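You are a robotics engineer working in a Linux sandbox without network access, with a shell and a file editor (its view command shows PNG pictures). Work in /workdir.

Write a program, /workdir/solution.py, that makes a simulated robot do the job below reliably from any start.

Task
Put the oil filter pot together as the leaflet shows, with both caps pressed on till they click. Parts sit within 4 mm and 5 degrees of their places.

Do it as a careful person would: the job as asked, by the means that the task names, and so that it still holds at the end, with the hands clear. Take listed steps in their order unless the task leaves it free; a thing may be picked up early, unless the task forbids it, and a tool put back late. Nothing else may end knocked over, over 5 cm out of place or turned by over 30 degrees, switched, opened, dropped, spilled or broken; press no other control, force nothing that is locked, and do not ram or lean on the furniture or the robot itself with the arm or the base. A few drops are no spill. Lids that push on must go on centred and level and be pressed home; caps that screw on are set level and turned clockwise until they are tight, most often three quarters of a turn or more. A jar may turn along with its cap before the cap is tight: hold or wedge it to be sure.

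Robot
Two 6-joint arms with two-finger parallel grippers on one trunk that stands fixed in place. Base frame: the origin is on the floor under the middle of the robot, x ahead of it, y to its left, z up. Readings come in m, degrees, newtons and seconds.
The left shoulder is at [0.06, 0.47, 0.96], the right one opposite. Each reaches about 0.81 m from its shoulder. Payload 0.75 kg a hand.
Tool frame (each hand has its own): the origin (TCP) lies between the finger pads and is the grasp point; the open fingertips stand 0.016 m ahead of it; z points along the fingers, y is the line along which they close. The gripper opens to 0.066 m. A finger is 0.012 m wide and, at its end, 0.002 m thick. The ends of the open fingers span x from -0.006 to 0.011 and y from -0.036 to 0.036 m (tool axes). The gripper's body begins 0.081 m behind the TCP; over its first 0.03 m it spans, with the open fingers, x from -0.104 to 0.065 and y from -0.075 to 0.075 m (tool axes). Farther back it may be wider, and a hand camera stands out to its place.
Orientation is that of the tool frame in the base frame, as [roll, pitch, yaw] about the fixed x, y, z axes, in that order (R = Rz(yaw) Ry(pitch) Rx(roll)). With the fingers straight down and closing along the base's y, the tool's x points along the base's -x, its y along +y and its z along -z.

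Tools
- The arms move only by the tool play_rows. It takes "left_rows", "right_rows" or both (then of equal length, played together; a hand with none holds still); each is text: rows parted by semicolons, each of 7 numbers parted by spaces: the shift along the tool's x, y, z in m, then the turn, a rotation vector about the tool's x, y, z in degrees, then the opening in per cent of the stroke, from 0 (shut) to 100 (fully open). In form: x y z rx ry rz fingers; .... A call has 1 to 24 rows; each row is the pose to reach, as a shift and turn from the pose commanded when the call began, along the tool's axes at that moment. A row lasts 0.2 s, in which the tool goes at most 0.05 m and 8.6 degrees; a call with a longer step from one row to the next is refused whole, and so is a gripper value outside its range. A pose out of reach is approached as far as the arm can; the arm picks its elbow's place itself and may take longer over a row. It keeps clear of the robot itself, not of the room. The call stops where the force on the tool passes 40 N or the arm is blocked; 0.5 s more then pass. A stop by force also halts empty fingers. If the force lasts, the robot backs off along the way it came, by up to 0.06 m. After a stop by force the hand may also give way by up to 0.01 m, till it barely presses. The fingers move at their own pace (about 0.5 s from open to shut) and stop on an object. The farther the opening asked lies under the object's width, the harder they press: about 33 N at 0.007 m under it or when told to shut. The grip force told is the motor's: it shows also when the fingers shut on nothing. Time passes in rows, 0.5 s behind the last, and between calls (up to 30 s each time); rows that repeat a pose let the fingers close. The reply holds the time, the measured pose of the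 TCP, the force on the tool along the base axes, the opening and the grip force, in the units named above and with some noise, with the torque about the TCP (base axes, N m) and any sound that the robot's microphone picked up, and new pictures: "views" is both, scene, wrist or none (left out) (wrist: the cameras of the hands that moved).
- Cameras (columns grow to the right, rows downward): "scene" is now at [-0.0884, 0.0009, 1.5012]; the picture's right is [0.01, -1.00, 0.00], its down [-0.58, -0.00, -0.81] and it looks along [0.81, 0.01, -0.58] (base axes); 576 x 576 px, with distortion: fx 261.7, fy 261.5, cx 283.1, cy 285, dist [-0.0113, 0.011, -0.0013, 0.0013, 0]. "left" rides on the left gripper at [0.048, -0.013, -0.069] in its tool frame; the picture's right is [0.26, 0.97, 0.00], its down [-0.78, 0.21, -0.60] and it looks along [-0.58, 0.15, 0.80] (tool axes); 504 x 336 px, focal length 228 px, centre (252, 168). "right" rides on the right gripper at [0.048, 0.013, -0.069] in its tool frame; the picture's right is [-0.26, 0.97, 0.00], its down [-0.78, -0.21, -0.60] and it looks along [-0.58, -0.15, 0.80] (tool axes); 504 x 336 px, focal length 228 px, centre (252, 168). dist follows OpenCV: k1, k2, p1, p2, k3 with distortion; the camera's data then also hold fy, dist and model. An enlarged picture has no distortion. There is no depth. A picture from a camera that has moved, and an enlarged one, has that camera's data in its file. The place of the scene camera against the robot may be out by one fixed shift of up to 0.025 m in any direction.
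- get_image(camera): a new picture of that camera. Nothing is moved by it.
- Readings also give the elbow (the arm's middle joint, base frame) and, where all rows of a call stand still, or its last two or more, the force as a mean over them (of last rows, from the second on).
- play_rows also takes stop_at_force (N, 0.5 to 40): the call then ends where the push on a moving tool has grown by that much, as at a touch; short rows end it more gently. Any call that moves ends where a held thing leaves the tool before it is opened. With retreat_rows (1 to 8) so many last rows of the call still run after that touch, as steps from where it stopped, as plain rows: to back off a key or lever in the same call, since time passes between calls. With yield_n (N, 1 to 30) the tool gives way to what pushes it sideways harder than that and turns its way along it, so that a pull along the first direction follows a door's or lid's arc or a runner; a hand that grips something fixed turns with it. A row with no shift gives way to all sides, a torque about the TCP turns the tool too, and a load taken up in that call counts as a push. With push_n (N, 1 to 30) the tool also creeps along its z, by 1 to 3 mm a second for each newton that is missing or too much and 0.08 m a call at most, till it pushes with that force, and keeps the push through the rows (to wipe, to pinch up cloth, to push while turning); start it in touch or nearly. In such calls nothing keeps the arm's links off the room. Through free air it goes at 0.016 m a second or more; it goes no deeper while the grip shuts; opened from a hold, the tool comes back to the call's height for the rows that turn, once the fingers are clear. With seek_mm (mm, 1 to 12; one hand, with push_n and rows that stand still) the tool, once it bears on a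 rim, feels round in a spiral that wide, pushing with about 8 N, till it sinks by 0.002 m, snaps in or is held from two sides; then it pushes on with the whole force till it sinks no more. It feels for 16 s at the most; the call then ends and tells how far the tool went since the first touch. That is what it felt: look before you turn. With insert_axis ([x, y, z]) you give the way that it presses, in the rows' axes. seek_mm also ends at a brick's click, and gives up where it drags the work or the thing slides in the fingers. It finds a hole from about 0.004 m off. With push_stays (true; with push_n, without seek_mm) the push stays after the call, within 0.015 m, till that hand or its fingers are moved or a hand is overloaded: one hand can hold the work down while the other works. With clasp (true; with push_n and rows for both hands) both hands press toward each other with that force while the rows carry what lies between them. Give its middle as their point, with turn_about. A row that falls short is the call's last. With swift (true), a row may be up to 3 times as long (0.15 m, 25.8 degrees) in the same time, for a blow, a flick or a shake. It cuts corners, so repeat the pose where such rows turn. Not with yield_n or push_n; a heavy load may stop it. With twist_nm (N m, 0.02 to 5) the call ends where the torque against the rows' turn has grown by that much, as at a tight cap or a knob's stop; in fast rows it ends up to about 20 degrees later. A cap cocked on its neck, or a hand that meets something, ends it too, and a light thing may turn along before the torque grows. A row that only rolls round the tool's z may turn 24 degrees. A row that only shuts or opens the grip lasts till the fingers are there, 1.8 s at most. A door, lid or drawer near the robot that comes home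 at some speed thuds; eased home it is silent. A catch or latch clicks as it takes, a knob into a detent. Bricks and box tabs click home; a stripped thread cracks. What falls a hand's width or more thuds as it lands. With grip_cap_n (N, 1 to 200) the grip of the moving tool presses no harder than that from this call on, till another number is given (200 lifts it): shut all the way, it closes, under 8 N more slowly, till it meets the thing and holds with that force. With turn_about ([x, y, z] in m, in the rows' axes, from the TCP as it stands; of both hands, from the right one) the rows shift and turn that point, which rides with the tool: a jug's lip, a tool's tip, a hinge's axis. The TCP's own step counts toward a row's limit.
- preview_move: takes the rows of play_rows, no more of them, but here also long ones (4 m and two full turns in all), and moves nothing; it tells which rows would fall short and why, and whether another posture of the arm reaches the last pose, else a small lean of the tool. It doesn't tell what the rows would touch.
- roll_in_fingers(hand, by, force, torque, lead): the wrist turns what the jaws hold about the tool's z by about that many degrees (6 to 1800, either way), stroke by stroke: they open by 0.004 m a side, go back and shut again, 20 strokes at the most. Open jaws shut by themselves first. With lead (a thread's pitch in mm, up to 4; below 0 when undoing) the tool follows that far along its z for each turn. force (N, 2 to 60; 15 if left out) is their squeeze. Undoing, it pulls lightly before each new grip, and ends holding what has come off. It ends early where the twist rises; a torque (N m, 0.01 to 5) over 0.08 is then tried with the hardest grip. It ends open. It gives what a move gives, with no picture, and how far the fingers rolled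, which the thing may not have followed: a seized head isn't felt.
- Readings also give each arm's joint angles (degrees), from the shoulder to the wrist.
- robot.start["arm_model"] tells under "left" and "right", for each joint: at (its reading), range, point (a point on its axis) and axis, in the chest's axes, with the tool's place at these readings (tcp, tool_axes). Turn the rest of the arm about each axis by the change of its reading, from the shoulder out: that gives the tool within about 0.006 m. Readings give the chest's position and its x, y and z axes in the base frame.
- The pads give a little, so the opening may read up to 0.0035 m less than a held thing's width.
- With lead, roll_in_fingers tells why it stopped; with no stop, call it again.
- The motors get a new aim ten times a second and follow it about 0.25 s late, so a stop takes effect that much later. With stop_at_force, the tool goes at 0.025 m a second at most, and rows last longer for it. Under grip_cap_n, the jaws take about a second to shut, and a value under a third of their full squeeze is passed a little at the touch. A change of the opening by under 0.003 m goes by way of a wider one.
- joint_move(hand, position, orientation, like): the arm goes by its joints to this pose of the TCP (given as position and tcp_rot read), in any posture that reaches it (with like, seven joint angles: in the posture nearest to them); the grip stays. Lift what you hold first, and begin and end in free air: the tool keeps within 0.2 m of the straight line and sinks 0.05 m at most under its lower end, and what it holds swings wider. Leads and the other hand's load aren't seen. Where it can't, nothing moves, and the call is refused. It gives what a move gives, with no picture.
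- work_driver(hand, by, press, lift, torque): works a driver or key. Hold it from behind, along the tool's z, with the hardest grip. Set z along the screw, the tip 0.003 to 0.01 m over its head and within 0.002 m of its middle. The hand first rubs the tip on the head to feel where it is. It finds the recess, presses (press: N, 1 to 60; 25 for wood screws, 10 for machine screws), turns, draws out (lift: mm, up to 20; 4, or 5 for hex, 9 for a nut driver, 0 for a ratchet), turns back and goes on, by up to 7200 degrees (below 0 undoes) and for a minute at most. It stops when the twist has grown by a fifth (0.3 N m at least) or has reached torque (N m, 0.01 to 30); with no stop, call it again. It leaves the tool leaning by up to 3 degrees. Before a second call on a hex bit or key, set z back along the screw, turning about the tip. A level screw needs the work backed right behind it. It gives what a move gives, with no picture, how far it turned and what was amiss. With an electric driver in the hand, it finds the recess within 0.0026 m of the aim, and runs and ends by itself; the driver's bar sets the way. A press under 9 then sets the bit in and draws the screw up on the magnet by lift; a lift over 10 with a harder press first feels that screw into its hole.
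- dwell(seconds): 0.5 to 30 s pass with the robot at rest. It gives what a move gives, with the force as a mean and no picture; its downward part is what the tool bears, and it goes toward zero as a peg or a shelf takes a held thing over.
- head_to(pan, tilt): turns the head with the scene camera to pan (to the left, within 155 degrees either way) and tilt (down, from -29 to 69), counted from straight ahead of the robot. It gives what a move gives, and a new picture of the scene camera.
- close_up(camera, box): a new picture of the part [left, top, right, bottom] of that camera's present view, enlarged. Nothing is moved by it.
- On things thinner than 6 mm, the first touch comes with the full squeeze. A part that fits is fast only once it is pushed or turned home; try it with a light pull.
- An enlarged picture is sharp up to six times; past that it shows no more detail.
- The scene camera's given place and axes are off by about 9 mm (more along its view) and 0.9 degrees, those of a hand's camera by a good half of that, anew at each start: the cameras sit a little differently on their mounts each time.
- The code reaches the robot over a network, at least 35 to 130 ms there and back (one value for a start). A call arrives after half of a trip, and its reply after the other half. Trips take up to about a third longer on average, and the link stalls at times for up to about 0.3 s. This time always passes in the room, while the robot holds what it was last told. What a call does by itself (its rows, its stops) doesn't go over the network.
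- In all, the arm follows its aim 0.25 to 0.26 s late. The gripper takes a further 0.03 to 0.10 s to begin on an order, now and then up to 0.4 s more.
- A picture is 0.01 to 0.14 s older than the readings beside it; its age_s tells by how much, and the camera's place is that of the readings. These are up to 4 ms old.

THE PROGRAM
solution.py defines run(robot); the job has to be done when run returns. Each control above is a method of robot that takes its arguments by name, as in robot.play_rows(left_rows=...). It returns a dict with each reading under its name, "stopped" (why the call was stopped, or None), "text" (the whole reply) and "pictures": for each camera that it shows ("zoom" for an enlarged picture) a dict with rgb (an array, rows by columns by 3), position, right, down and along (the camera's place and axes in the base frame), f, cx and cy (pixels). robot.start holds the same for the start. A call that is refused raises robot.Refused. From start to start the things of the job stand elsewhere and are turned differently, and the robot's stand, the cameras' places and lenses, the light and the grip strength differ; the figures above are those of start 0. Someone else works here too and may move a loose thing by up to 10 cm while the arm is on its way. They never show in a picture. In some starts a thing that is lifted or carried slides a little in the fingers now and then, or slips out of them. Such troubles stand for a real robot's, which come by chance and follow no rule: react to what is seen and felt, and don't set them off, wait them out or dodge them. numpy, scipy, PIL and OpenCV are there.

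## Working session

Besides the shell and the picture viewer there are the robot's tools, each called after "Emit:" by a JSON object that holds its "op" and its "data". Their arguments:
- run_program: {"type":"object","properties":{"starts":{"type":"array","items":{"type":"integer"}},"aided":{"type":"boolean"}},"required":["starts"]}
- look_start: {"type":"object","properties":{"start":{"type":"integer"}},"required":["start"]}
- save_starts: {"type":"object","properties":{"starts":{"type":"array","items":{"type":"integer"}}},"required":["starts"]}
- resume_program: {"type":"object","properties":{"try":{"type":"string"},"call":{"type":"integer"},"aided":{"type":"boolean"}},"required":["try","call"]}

Start 0 reads:
time_s: 0.0
left_position: [0.2609, 0.1266, 1.1779]
left_tcp_rot: [179.4, -0.4, 179.8]
left_ft_force: [0.1, -0.8, 0.2]
left_ft_torque: [0.04, -0.03, -0.04]
left_finger_gap: 0.066
left_finger_force: 0.2
left_joint angles: [59.7, 15.5, 0.0, 45.8, 0.1, 119.5, 59.5]
left_elbow: [0.1291, 0.351, 1.233]
right_position: [0.2646, -0.1172, 1.1769]
right_tcp_rot: [-179.3, -0.4, -179.8]
right_ft_force: [0.1, 0.0, 0.1]
right_ft_torque: [-0.02, 0.01, 0.03]
right_finger_gap: 0.066
right_finger_force: 0.0
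right_joint angles: [59.9, 18.4, 0.0, 41.4, 0.1, 121.0, 59.6]
right_elbow: [0.136, -0.3391, 1.2261]
chest position: [-0.0, 0.0, 0.96]
chest axes: [[1.0, 0.0, 0.0], [0.0, 1.0, 0.0], [0.0, 0.0, 1.0]]
head pan, tilt: [0.4, 35.5]
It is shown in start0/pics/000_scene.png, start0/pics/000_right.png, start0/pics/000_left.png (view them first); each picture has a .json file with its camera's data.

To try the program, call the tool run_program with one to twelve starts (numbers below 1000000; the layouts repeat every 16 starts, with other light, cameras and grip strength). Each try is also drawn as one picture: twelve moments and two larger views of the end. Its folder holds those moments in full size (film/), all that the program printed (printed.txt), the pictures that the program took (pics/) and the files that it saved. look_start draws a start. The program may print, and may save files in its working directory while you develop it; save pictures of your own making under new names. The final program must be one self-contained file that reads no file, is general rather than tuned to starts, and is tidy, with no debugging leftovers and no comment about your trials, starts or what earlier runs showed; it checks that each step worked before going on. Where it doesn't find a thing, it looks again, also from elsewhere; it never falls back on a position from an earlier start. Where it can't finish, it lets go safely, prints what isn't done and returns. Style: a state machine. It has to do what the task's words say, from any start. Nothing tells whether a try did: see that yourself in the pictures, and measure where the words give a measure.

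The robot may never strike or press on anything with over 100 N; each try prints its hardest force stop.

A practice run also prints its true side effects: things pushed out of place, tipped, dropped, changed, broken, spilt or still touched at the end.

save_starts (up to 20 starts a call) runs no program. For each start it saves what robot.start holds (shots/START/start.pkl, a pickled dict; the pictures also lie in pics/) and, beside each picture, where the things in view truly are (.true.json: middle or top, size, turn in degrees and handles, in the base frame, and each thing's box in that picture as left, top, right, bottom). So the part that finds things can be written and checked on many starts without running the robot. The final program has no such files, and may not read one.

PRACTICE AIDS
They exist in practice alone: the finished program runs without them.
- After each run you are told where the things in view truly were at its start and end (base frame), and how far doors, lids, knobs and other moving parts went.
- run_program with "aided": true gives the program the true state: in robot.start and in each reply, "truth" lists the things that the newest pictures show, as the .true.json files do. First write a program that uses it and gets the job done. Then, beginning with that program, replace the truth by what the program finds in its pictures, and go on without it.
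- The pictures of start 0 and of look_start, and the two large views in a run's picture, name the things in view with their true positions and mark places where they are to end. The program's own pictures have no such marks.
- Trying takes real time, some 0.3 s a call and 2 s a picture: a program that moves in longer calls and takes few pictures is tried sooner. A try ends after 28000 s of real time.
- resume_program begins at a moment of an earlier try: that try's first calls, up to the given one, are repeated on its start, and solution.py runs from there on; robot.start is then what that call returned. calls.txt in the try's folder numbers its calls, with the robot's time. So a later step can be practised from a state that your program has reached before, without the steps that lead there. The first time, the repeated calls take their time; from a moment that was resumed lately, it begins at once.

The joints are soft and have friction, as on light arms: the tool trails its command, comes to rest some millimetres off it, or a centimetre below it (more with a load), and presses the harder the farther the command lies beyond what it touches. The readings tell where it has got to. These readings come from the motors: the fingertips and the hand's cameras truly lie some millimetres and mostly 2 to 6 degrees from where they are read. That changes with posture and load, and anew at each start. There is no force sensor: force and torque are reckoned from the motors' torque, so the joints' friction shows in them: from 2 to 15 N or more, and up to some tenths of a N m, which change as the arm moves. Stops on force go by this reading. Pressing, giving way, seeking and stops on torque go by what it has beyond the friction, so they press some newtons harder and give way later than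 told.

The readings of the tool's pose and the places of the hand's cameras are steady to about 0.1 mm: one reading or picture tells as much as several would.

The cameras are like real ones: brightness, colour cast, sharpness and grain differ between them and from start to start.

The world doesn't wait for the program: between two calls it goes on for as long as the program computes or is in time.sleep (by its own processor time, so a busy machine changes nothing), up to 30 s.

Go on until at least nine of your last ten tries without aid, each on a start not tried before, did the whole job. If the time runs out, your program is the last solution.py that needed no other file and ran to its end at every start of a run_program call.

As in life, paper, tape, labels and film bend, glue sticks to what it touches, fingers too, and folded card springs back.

```bash
cd /workdir; ls -laR . | head -50; cat start0/pics/*.json; nproc; free -g; python3 -c "import numpy, scipy, cv2, PIL; print(numpy.__version__, scipy.__version__, cv2.__version__, PIL.__version__)"; python3 --version
```

```text
.:
total 16
drwxr-xr-x  4 agent agent 4096 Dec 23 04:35 .
drwxr-xr-x 22 root  root  4096 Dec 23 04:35 ..
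drwxr-xr-x  2 agent agent 4096 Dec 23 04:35 pics
drwxr-xr-x  3 agent agent 4096 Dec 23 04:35 start0

./pics:
total 8
drwxr-xr-x 2 agent agent 4096 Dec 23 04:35 .
drwxr-xr-x 4 agent agent 4096 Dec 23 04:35 ..

./start0:
total 12
drwxr-xr-x 3 agent agent 4096 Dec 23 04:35 .
drwxr-xr-x 4 agent agent 4096 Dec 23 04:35 ..
drwxr-xr-x 2 agent agent 4096 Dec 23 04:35 pics

./start0/pics:
total 984
drwxr-xr-x 2 agent agent   4096 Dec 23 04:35 .
drwxr-xr-x 3 agent agent   4096 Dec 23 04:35 ..
-rw-r--r-- 1 agent agent    196 Jan  1  1970 000_left.json
-rw-r--r-- 1 agent agent 267796 Jan  1  1970 000_left.png
-rw-r--r-- 1 agent agent    199 Jan  1  1970 000_right.json
-rw-r--r-- 1 agent agent 267869 Jan  1  1970 000_right.png
-rw-r--r-- 1 agent agent    274 Jan  1  1970 000_scene.json
-rw-r--r-- 1 agent agent 443301 Jan  1  1970 000_scene.png
{"position": [0.2136, 0.1134, 1.2478], "right": [-0.2534, 0.9673, 0.012], "down": [0.7805, 0.197, 0.5933], "along": [0.5715, 0.1598, -0.8049], "f": 227.5, "cx": 252.0, "cy": 168.0, "age_s": 0.047}{"position": [0.2169, -0.1042, 1.2459], "right": [0.2521, 0.9676, -0.0131], "down": [0.7806, -0.1953, 0.5937], "along": [0.5719, -0.16, -0.8046], "f": 227.5, "cx": 252.0, "cy": 168.0, "age_s": 0.048}{"position": [-0.0884, 0.0009, 1.5012], "right": [0.0075, -1.0, 0.0], "down": [-0.5806, -0.0043, -0.8142], "along": [0.8142, 0.0061, -0.5806], "f": 261.7, "cx": 283.1, "cy": 285.0, "fy": 261.5, "dist": [-0.0113, 0.011, -0.0013, 0.0013, 0], "model": "radial", "age_s": 0.045}2
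               total        used        free      shared  buff/cache   available
Mem:               3           0           3           0           0           3
Swap:              0           0           0
2.3.5 1.16.1 4.12.0 12.3.0
Python 3.13.15
```

View /workdir/start0/pics/000_scene.png

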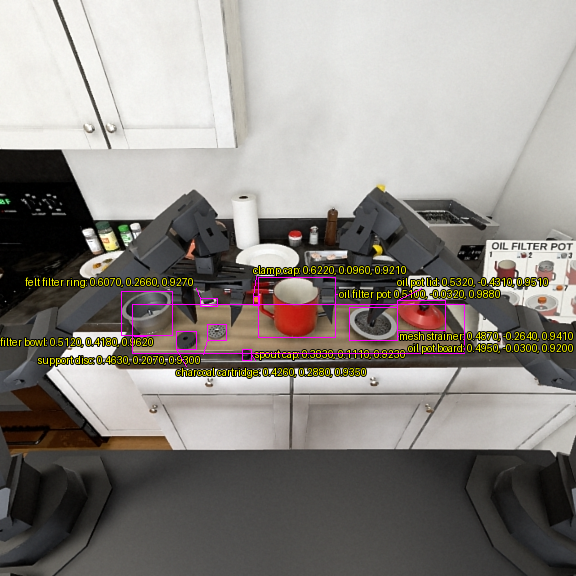

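View /workdir/start0/pics/000_right.png

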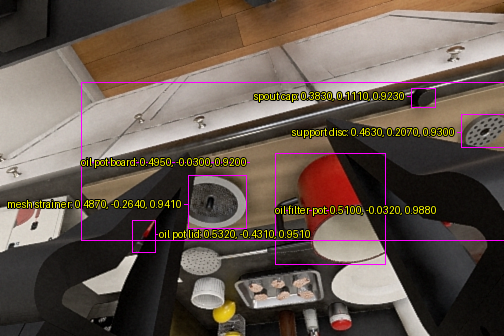

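View /workdir/start0/pics/000_left.png

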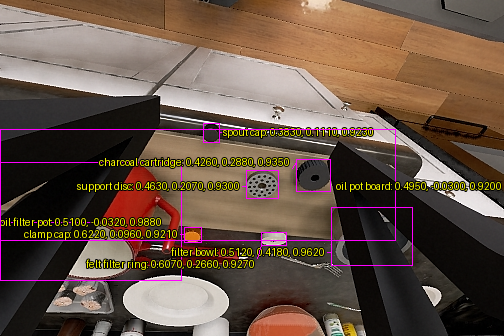

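Emit:
{"op": "save_starts", "data": {"starts": [0,1,2,3,4,5,6,7,8,9,10,11,12,13,14,15]}}

```text
shots/0: start.pkl, pics/000_scene.true.json, pics/000_right.true.json, pics/000_left.true.json
shots/1: start.pkl, pics/000_scene.true.json, pics/000_right.true.json, pics/000_left.true.json
shots/2: start.pkl, pics/000_scene.true.json, pics/000_right.true.json, pics/000_left.true.json
shots/3: start.pkl, pics/000_scene.true.json, pics/000_right.true.json, pics/000_left.true.json
shots/4: start.pkl, pics/000_scene.true.json, pics/000_right.true.json, pics/000_left.true.json
shots/5: start.pkl, pics/000_scene.true.json, pics/000_right.true.json, pics/000_left.true.json
shots/6: start.pkl, pics/000_scene.true.json, pics/000_right.true.json, pics/000_left.true.json
shots/7: start.pkl, pics/000_scene.true.json, pics/000_right.true.json, pics/000_left.true.json
shots/8: start.pkl, pics/000_scene.true.json, pics/000_right.true.json, pics/000_left.true.json
shots/9: start.pkl, pics/000_scene.true.json, pics/000_right.true.json, pics/000_left.true.json
shots/10: start.pkl, pics/000_scene.true.json, pics/000_right.true.json, pics/000_left.true.json
shots/11: start.pkl, pics/000_scene.true.json, pics/000_right.true.json, pics/000_left.true.json
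shots/12: start.pkl, pics/000_scene.true.json, pics/000_right.true.json, pics/000_left.true.json
shots/13: start.pkl, pics/000_scene.true.json, pics/000_right.true.json, pics/000_left.true.json
shots/14: start.pkl, pics/000_scene.true.json, pics/000_right.true.json, pics/000_left.true.json
shots/15: start.pkl, pics/000_scene.true.json, pics/000_right.true.json, pics/000_left.true.json
```

Emit:
{"op": "look_start", "data": {"start": 1}}

```text
time_s: 0.0
left_position: [0.2614, 0.1236, 1.1774]
left_tcp_rot: [179.3, -0.5, 179.8]
left_ft_force: [0.9, -1.0, 0.8]
left_ft_torque: [-0.01, -0.05, 0.01]
left_finger_gap: 0.066
left_finger_force: 0.0
left_joint angles: [59.8, 16.3, 0.0, 44.6, 0.1, 119.9, 59.5]
left_elbow: [0.131, 0.3481, 1.2307]
right_position: [0.3009, -0.4696, 1.1569]
right_tcp_rot: [-180.0, -0.6, -180.0]
right_ft_force: [0.8, -0.3, 0.2]
right_ft_torque: [0.0, 0.01, -0.03]
right_finger_gap: 0.066
right_finger_force: 0.0
right_joint angles: [0.0, -19.1, 0.0, 90.9, 0.0, 108.9, 0.0]
right_elbow: [0.0179, -0.47, 1.2632]
chest position: [0.0001, -0.0003, 0.96]
chest axes: [[1.0, 0.0, 0.0], [0.0, 1.0, 0.0], [0.0, 0.0, 1.0]]
head pan, tilt: [4.9, 41.8]
pictures: runs/002_start1/pics/000_scene.png, runs/002_start1/pics/000_right.png, runs/002_start1/pics/000_left.png
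```

```bash
cd /workdir; ls -R shots/0 runs; cat shots/0/pics/000_scene.true.json; echo; python3 -c "
import pickle
d=pickle.load(open('shots/0/start.pkl','rb'))
for k,v in d.items():
    if k=='pictures':
        for c,p in v.items(): print(c,{a:(b if a!='rgb' else b.shape) for a,b in p.items()})
    else: print(k,repr(v))
"
```

```text
runs:
002_start1

runs/002_start1:
pics

runs/002_start1/pics:
000_left.json
000_left.png
000_right.json
000_right.png
000_scene.json
000_scene.png

shots/0:
pics
start.pkl

shots/0/pics:
000_left.json
000_left.png
000_left.true.json
000_right.json
000_right.png
000_right.true.json
000_scene.json
000_scene.png
000_scene.true.json
{"time_s": 0.0, "things": [{"name": "oil filter pot", "centre": [0.51, -0.032, 0.988], "size": [0.23, 0.132, 0.125], "yaw": -90.0, "tilt": 0, "foot_top_z": [0.926, 1.051], "box": [258, 277, 335, 337]}, {"name": "filter bowl", "centre": [0.512, 0.418, 0.962], "size": [0.138, 0.138, 0.072], "yaw": -85.0, "tilt": 0, "foot_top_z": [0.926, 0.998], "box": [121, 291, 172, 335]}, {"name": "support disc", "centre": [0.463, 0.207, 0.93], "size": [0.054, 0.054, 0.009], "yaw": 103.0, "tilt": 0, "foot_top_z": [0.926, 0.935], "box": [207, 324, 226, 340]}, {"name": "felt filter ring", "centre": [0.607, 0.266, 0.927], "size": [0.054, 0.054, 0.01], "yaw": 147.0, "tilt": 18, "foot_top_z": [0.911, 0.944], "box": [200, 298, 217, 306]}, {"name": "charcoal cartridge", "centre": [0.426, 0.288, 0.935], "size": [0.054, 0.054, 0.018], "yaw": -113.0, "tilt": 0, "foot_top_z": [0.926, 0.944], "box": [176, 331, 196, 349]}, {"name": "mesh strainer", "centre": [0.487, -0.264, 0.941], "size": [0.138, 0.138, 0.03], "yaw": -175.0, "tilt": 0, "foot_top_z": [0.926, 0.956], "box": [349, 307, 397, 340]}, {"name": "oil pot lid", "centre": [0.532, -0.431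, 0.951], "size": [0.138, 0.138, 0.051], "yaw": 97.0, "tilt": 0, "foot_top_z": [0.926, 0.977], "box": [397, 300, 445, 330]}, {"name": "clamp cap", "centre": [0.622, 0.096, 0.921], "size": [0.034, 0.034, 0.014], "yaw": 101.0, "tilt": 0, "foot_top_z": [0.914, 0.928], "box": [253, 296, 259, 305]}, {"name": "spout cap", "centre": [0.383, 0.111, 0.923], "size": [0.023, 0.023, 0.018], "yaw": 38.0, "tilt": 0, "foot_top_z": [0.914, 0.932], "box": [242, 349, 251, 360]}, {"name": "oil pot board", "centre": [0.495, -0.03, 0.92], "size": [0.94, 0.2, 0.012], "yaw": -90.0, "tilt": 0, "foot_top_z": [0.914, 0.926], "box": [132, 304, 464, 353]}]}
stopped None
text 'time_s: 0.0\nleft_position: [0.2609, 0.1266, 1.1779]\nleft_tcp_rot: [179.4, -0.4, 179.8]\nleft_ft_force: [0.1, -0.8, 0.2]\nleft_ft_torque: [0.04, -0.03, -0.04]\nleft_finger_gap: 0.066\nleft_finger_force: 0.2\nleft_joint angles: [59.7, 15.5, 0.0, 45.8, 0.1, 119.5, 59.5]\nleft_elbow: [0.1291, 0.351, 1.233]\nright_position: [0.2646, -0.1172, 1.1769]\nright_tcp_rot: [-179.3, -0.4, -179.8]\nright_ft_force: [0.1, 0.0, 0.1]\nright_ft_torque: [-0.02, 0.01, 0.03]\nright_finger_gap: 0.066\nright_finger_force: 0.0\nright_joint angles: [59.9, 18.4, 0.0, 41.4, 0.1, 121.0, 59.6]\nright_elbow: [0.136, -0.3391, 1.2261]\nchest position: [-0.0, 0.0, 0.96]\nchest axes: [[1.0, 0.0, 0.0], [0.0, 1.0, 0.0], [0.0, 0.0, 1.0]]\nhead pan, tilt: [0.4, 35.5]'
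time_s 0.0
left_position [0.2609, 0.1266, 1.1779]
left_tcp_rot [179.4, -0.4, 179.8]
left_ft_force [0.1, -0.8, 0.2]
left_ft_torque [0.04, -0.03, -0.04]
left_finger_gap 0.066
left_finger_force 0.2
left_joint angles [59.7, 15.5, 0.0, 45.8, 0.1, 119.5, 59.5]
left_elbow [0.1291, 0.351, 1.233]
right_position [0.2646, -0.1172, 1.1769]
right_tcp_rot [-179.3, -0.4, -179.8]
right_ft_force [0.1, 0.0, 0.1]
right_ft_torque [-0.02, 0.01, 0.03]
right_finger_gap 0.066
right_finger_force 0.0
right_joint angles [59.9, 18.4, 0.0, 41.4, 0.1, 121.0, 59.6]
right_elbow [0.136, -0.3391, 1.2261]
chest position [-0.0, 0.0, 0.96]
chest axes [[1.0, 0.0, 0.0], [0.0, 1.0, 0.0], [0.0, 0.0, 1.0]]
head pan, tilt [0.4, 35.5]
scene {'position': array([-8.8400e-02,  9.0000e-04,  1.5012e+00]), 'right': array([ 0.0075, -1.    ,  0.    ]), 'down': array([-0.5806, -0.0043, -0.8142]), 'along': array([ 0.8142,  0.0061, -0.5806]), 'f': 261.7, 'cx': 283.1, 'cy': 285.0, 'fy': 261.5, 'dist': array([-0.0113,  0.011 , -0.0013,  0.0013,  0.    ]), 'model': 'radial', 'age_s': 0.045, 'rgb': (576, 576, 3)}
right {'position': array([ 0.2169, -0.1042,  1.2459]), 'right': array([ 0.2521,  0.9676, -0.0131]), 'down': array([ 0.7806, -0.1953,  0.5937]), 'along': array([ 0.5719, -0.16  , -0.8046]), 'f': 227.5, 'cx': 252.0, 'cy': 168.0, 'age_s': 0.048, 'rgb': (336, 504, 3)}
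left {'position': array([0.2136, 0.1134, 1.2478]), 'right': array([-0.2534,  0.9673,  0.012 ]), 'down': array([0.7805, 0.197 , 0.5933]), 'along': array([ 0.5715,  0.1598, -0.8049]), 'f': 227.5, 'cx': 252.0, 'cy': 168.0, 'age_s': 0.047, 'rgb': (336, 504, 3)}
arm_model {'left': {'at': [59.66, 15.46, 0.0, 45.77, 0.11, 119.52, 59.5], 'range': [[-175.0, 175.0], [-104.0, 70.0], [0.0, 0.0], [2.0, 178.0], [-175.0, 175.0], [-105.0, 126.0], [-175.0, 175.0]], 'point': [[0.06, 0.47, -0.048], [0.06, 0.47, 0.0], [0.06, 0.47, 0.0], [0.1294, 0.3514, 0.2733], [0.218, 0.2001, 0.3695], [0.2622, 0.1245, 0.4176], [0.2614, 0.1256, 0.3129]], 'axis': [[0.0, 0.0, -1.0], [0.863, 0.5052, 0.0], [0.0, 0.0, 0.0], [0.863, 0.5052, 0.0], [-0.4428, 0.7565, -0.4812], [0.8635, 0.5044, -0.0016], [0.008, -0.0105, 0.9999]], 'slides': [False, False, False, False, False, False, False], 'tcp': [0.2607, 0.1266, 0.2179], 'tool_axes': [[-1.0, 0.0028, 0.0073], [0.0029, 0.9999, 0.0105], [-0.0073, 0.0105, -0.9999]]}, 'right': {'at': [59.89, 18.41, 0.0, 41.41, 0.06, 121.01, 59.65], 'range': [[-175.0, 175.0], [-104.0, 70.0], [0.0, 0.0], [2.0, 178.0], [-175.0, 175.0], [-105.0, 126.0], [-175.0, 175.0]], 'point': [[0.06, -0.47, -0.0481], [0.06, -0.47, 0.0], [0.06, -0.47, 0.0], [0.1359, -0.3392, 0.2659], [0.2226, -0.1896, 0.3664], [0.266, -0.1149, 0.4167], [0.2651, -0.1161, 0.312]], 'axis': [[0.0, 0.0, 1.0], [-0.865, 0.5017, 0.0], [0.0, 0.0, 0.0], [-0.865, 0.5017, 0.0], [0.4337, 0.7477, 0.5028], [-0.8653, 0.5012, 0.001], [-0.008, -0.0119, -0.9999]], 'slides': [False, False, False, False, False, False, False], 'tcp': [0.2645, -0.1172, 0.217], 'tool_axes': [[-1.0, -0.0039, 0.0073], [-0.004, 0.9999, -0.0119], [-0.0072, -0.0119, -0.9999]]}}
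```

View /workdir/runs/002_start1/pics/000_scene.png

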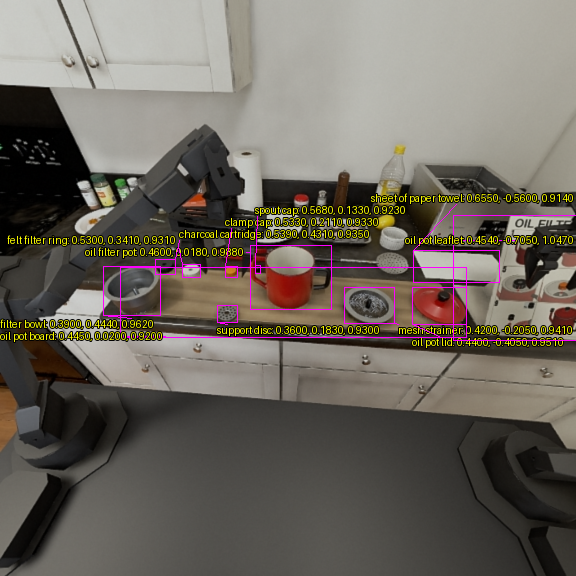

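```bash
cd /workdir; cat > tab.py <<'E'
import json,pickle
for s in range(16):
    d=pickle.load(open(f'shots/{s}/start.pkl','rb'))
    T={}
    for c in ['scene','left','right']:
        for t in json.load(open(f'shots/{s}/pics/000_{c}.true.json'))['things']: T[t['name']]=t
    print('==',s,d['left_position'],d['left_tcp_rot'],d['right_position'],d['right_tcp_rot'],d['head pan, tilt'],d['chest position'])
    for n,t in T.items(): print('   ',n.ljust(22),t['centre'],t['size'],t['yaw'],t['tilt'],t['foot_top_z'],{k:v for k,v in t.items() if k not in('name','centre','size','yaw','tilt','foot_top_z','box')} or '')
E
python3 tab.py
cat > solution.py <<'E'
import numpy as np
def run(robot):
    r=robot.head_to(pan=-50,tilt=30)
    print(r['text'])
    r=robot.close_up(camera='scene',box=[150,150,420,420])
    print(r['text'])
E
```

```text
== 0 [0.2609, 0.1266, 1.1779] [179.4, -0.4, 179.8] [0.2646, -0.1172, 1.1769] [-179.3, -0.4, -179.8] [0.4, 35.5] [-0.0, 0.0, 0.96]
    oil filter pot         [0.51, -0.032, 0.988] [0.23, 0.132, 0.125] -90.0 0 [0.926, 1.051] 
    filter bowl            [0.512, 0.418, 0.962] [0.138, 0.138, 0.072] -85.0 0 [0.926, 0.998] 
    support disc           [0.463, 0.207, 0.93] [0.054, 0.054, 0.009] 103.0 0 [0.926, 0.935] 
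    felt filter ring       [0.607, 0.266, 0.927] [0.054, 0.054, 0.01] 147.0 18 [0.911, 0.944] 
    charcoal cartridge     [0.426, 0.288, 0.935] [0.054, 0.054, 0.018] -113.0 0 [0.926, 0.944] 
    mesh strainer          [0.487, -0.264, 0.941] [0.138, 0.138, 0.03] -175.0 0 [0.926, 0.956] 
    oil pot lid            [0.532, -0.431, 0.951] [0.138, 0.138, 0.051] 97.0 0 [0.926, 0.977] 
    clamp cap              [0.622, 0.096, 0.921] [0.034, 0.034, 0.014] 101.0 0 [0.914, 0.928] 
    spout cap              [0.383, 0.111, 0.923] [0.023, 0.023, 0.018] 38.0 0 [0.914, 0.932] 
    oil pot board          [0.495, -0.03, 0.92] [0.94, 0.2, 0.012] -90.0 0 [0.914, 0.926] 
== 1 [0.2614, 0.1236, 1.1774] [179.3, -0.5, 179.8] [0.3009, -0.4696, 1.1569] [-180.0, -0.6, -180.0] [4.9, 41.8] [0.0001, -0.0003, 0.96]
    oil filter pot         [0.46, 0.018, 0.988] [0.23, 0.132, 0.125] -90.0 0 [0.926, 1.051] 
    filter bowl            [0.39, 0.444, 0.962] [0.138, 0.138, 0.072] 106.0 0 [0.926, 0.998] 
    support disc           [0.36, 0.183, 0.93] [0.054, 0.054, 0.009] -38.0 0 [0.926, 0.935] 
    felt filter ring       [0.53, 0.341, 0.931] [0.054, 0.054, 0.01] -104.0 0 [0.926, 0.936] 
    charcoal cartridge     [0.539, 0.431, 0.935] [0.054, 0.054, 0.018] -116.0 0 [0.926, 0.944] 
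    mesh strainer          [0.42, -0.205, 0.941] [0.138, 0.138, 0.03] -101.0 0 [0.926, 0.956] 
    oil pot lid            [0.44, -0.405, 0.951] [0.138, 0.138, 0.051] -92.0 0 [0.926, 0.977] 
    clamp cap              [0.533, 0.211, 0.933] [0.034, 0.034, 0.014] -34.0 0 [0.926, 0.94] 
    spout cap              [0.568, 0.133, 0.923] [0.023, 0.023, 0.018] -140.0 0 [0.914, 0.932] 
    oil pot leaflet        [0.454, -0.705, 1.047] [0.42, 0.193, 0.265] -90.0 0 [0.914, 1.179] 
    oil pot board          [0.445, 0.02, 0.92] [0.94, 0.2, 0.012] -90.0 0 [0.914, 0.926] Traceback (most recent call last):
  File "/workdir/tab.py", line 8, in <module>
    for n,t in T.items(): print('   ',n.ljust(22),t['centre'],t['size'],t['yaw'],t['tilt'],t['foot_top_z'],{k:v for k,v in t.items() if k not in('name','centre','size','yaw','tilt','foot_top_z','box')} or '')
                                                              ~^^^^^^^^
KeyError: 'size'
```

Emit:
{"op": "run_program", "data": {"starts": [0]}}

```text
start 0: the program ran to its end; ended at 2 s after 2 calls; force stops 0; side effects: none; picture: runs/003_start0/film.png
truly, at the start (base frame, m): oil filter pot middle [0.51, -0.032, 0.988], turned -90.0 degrees; filter bowl middle [0.512, 0.418, 0.962], turned -85.0 degrees; support disc middle [0.463, 0.207, 0.93], turned 103.0 degrees; felt filter ring middle [0.607, 0.266, 0.927], turned 147.0 degrees; charcoal cartridge middle [0.426, 0.288, 0.935], turned -113.0 degrees; mesh strainer middle [0.487, -0.264, 0.941], turned -175.0 degrees; oil pot lid middle [0.532, -0.431, 0.951], turned 97.0 degrees; clamp cap middle [0.622, 0.096, 0.921], turned 101.0 degrees; spout cap middle [0.383, 0.111, 0.923], turned 38.0 degrees; oil pot board middle [0.495,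 -0.03, 0.92], turned -90.0 degrees
truly, at the end (base frame, m): oil filter pot middle [0.51, -0.032, 0.988], turned -90.0 degrees; filter bowl middle [0.512, 0.418, 0.962], turned -85.0 degrees; support disc middle [0.463, 0.207, 0.93], turned 103.0 degrees; felt filter ring middle [0.607, 0.266, 0.927], turned 147.0 degrees; charcoal cartridge middle [0.426, 0.288, 0.935], turned -113.0 degrees; mesh strainer middle [0.487, -0.264, 0.941], turned -175.0 degrees; oil pot lid middle [0.532, -0.431, 0.951], turned 97.0 degrees; clamp cap middle [0.622, 0.096, 0.921], turned 101.0 degrees; spout cap middle [0.383, 0.111, 0.923], turned 38.0 degrees; oil pot board middle [0.495, -0.03, 0.92], turned -90.0 degrees
time_s: 1.6
left_position: [0.261, 0.1265, 1.1777]
left_tcp_rot: [179.4, -0.4, 179.8]
left_ft_force: [1.8, -3.6, 3.2]
left_ft_torque: [0.09, 0.05, 0.03]
left_finger_gap: 0.066
left_finger_force: 0.1
left_joint angles: [59.7, 15.5, 0.0, 45.8, 0.1, 119.5, 59.5]
left_elbow: [0.1291, 0.351, 1.233]
right_position: [0.2646, -0.1172, 1.1769]
right_tcp_rot: [-179.3, -0.4, -179.8]
right_ft_force: [-0.4, 0.4, 0.6]
right_ft_torque: [-0.04, 0.01, -0.01]
right_finger_gap: 0.066
right_finger_force: 0.0
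right_joint angles: [59.9, 18.4, 0.0, 41.4, 0.1, 121.0, 59.6]
right_elbow: [0.136, -0.3391, 1.2261]
chest position: [-0.0, 0.0, 0.96]
chest axes: [[1.0, 0.0, 0.0], [0.0, 1.0, 0.0], [0.0, 0.0, 1.0]]
head pan, tilt: [-50.0, 30.0]
2.12 times; it has an f, cx and cy of its own
```

```bash
cd /workdir; ls -R runs/003_start0; sed -i "s/print('   ',n.ljust(22).*/print('   ',n.ljust(22),*[v for k,v in t.items() if k not in ('name','box')])/" tab.py; python3 tab.py
```

```text
runs/003_start0:
calls.txt
film
film.png
pics
printed.txt
solution.py

runs/003_start0/film:
00_0s.png
01_0s.png
02_0s.png
03_2s.png
04_2s.png
05_2s.png
06_2s.png
07_2s.png
08_2s.png
09_2s.png
10_2s.png
11_2s.png

runs/003_start0/pics:
000_left.json
000_left.png
000_right.json
000_right.png
000_scene.json
000_scene.png
001_scene.json
001_scene.png
002_zoom.json
002_zoom.png
== 0 [0.2609, 0.1266, 1.1779] [179.4, -0.4, 179.8] [0.2646, -0.1172, 1.1769] [-179.3, -0.4, -179.8] [0.4, 35.5] [-0.0, 0.0, 0.96]
    oil filter pot         [0.51, -0.032, 0.988] [0.23, 0.132, 0.125] -90.0 0 [0.926, 1.051]
    filter bowl            [0.512, 0.418, 0.962] [0.138, 0.138, 0.072] -85.0 0 [0.926, 0.998]
    support disc           [0.463, 0.207, 0.93] [0.054, 0.054, 0.009] 103.0 0 [0.926, 0.935]
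    felt filter ring       [0.607, 0.266, 0.927] [0.054, 0.054, 0.01] 147.0 18 [0.911, 0.944]
    charcoal cartridge     [0.426, 0.288, 0.935] [0.054, 0.054, 0.018] -113.0 0 [0.926, 0.944]
    mesh strainer          [0.487, -0.264, 0.941] [0.138, 0.138, 0.03] -175.0 0 [0.926, 0.956]
    oil pot lid            [0.532, -0.431, 0.951] [0.138, 0.138, 0.051] 97.0 0 [0.926, 0.977]
    clamp cap              [0.622, 0.096, 0.921] [0.034, 0.034, 0.014] 101.0 0 [0.914, 0.928]
    spout cap              [0.383, 0.111, 0.923] [0.023, 0.023, 0.018] 38.0 0 [0.914, 0.932]
    oil pot board          [0.495, -0.03, 0.92] [0.94, 0.2, 0.012] -90.0 0 [0.914, 0.926]
== 1 [0.2614, 0.1236, 1.1774] [179.3, -0.5, 179.8] [0.3009, -0.4696, 1.1569] [-180.0, -0.6, -180.0] [4.9, 41.8] [0.0001, -0.0003, 0.96]
    oil filter pot         [0.46, 0.018, 0.988] [0.23, 0.132, 0.125] -90.0 0 [0.926, 1.051]
    filter bowl            [0.39, 0.444, 0.962] [0.138, 0.138, 0.072] 106.0 0 [0.926, 0.998]
    support disc           [0.36, 0.183, 0.93] [0.054, 0.054, 0.009] -38.0 0 [0.926, 0.935]
    felt filter ring       [0.53, 0.341, 0.931] [0.054, 0.054, 0.01] -104.0 0 [0.926, 0.936]
    charcoal cartridge     [0.539, 0.431, 0.935] [0.054, 0.054, 0.018] -116.0 0 [0.926, 0.944]
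    mesh strainer          [0.42, -0.205, 0.941] [0.138, 0.138, 0.03] -101.0 0 [0.926, 0.956]
    oil pot lid            [0.44, -0.405, 0.951] [0.138, 0.138, 0.051] -92.0 0 [0.926, 0.977]
    clamp cap              [0.533, 0.211, 0.933] [0.034, 0.034, 0.014] -34.0 0 [0.926, 0.94]
    spout cap              [0.568, 0.133, 0.923] [0.023, 0.023, 0.018] -140.0 0 [0.914, 0.932]
    oil pot leaflet        [0.454, -0.705, 1.047] [0.42, 0.193, 0.265] -90.0 0 [0.914, 1.179]
    oil pot board          [0.445, 0.02, 0.92] [0.94, 0.2, 0.012] -90.0 0 [0.914, 0.926]
    sheet of paper towel   [0.655, -0.56, 0.914] [[0.73, -0.7, 0.914], [0.73, -0.42, 0.915], [0.58, -0.42, 0.914], [0.58, -0.7, 0.914]] 0.915 [[0.58, -0.42, 0.914], [0.58, -0.7, 0.914], [0.73, -0.7, 0.914], [0.73, -0.42, 0.915]] 1.0Traceback (most recent call last):
  File "/workdir/tab.py", line 7, in <module>
    print('==',s,d['left_position'],d['left_tcp_rot'],d['right_position'],d['right_tcp_rot'],d['head pan, tilt'],d['chest position'])
                                                                                             ~^^^^^^^^^^^^^^^^^^
KeyError: 'head pan, tilt'
```

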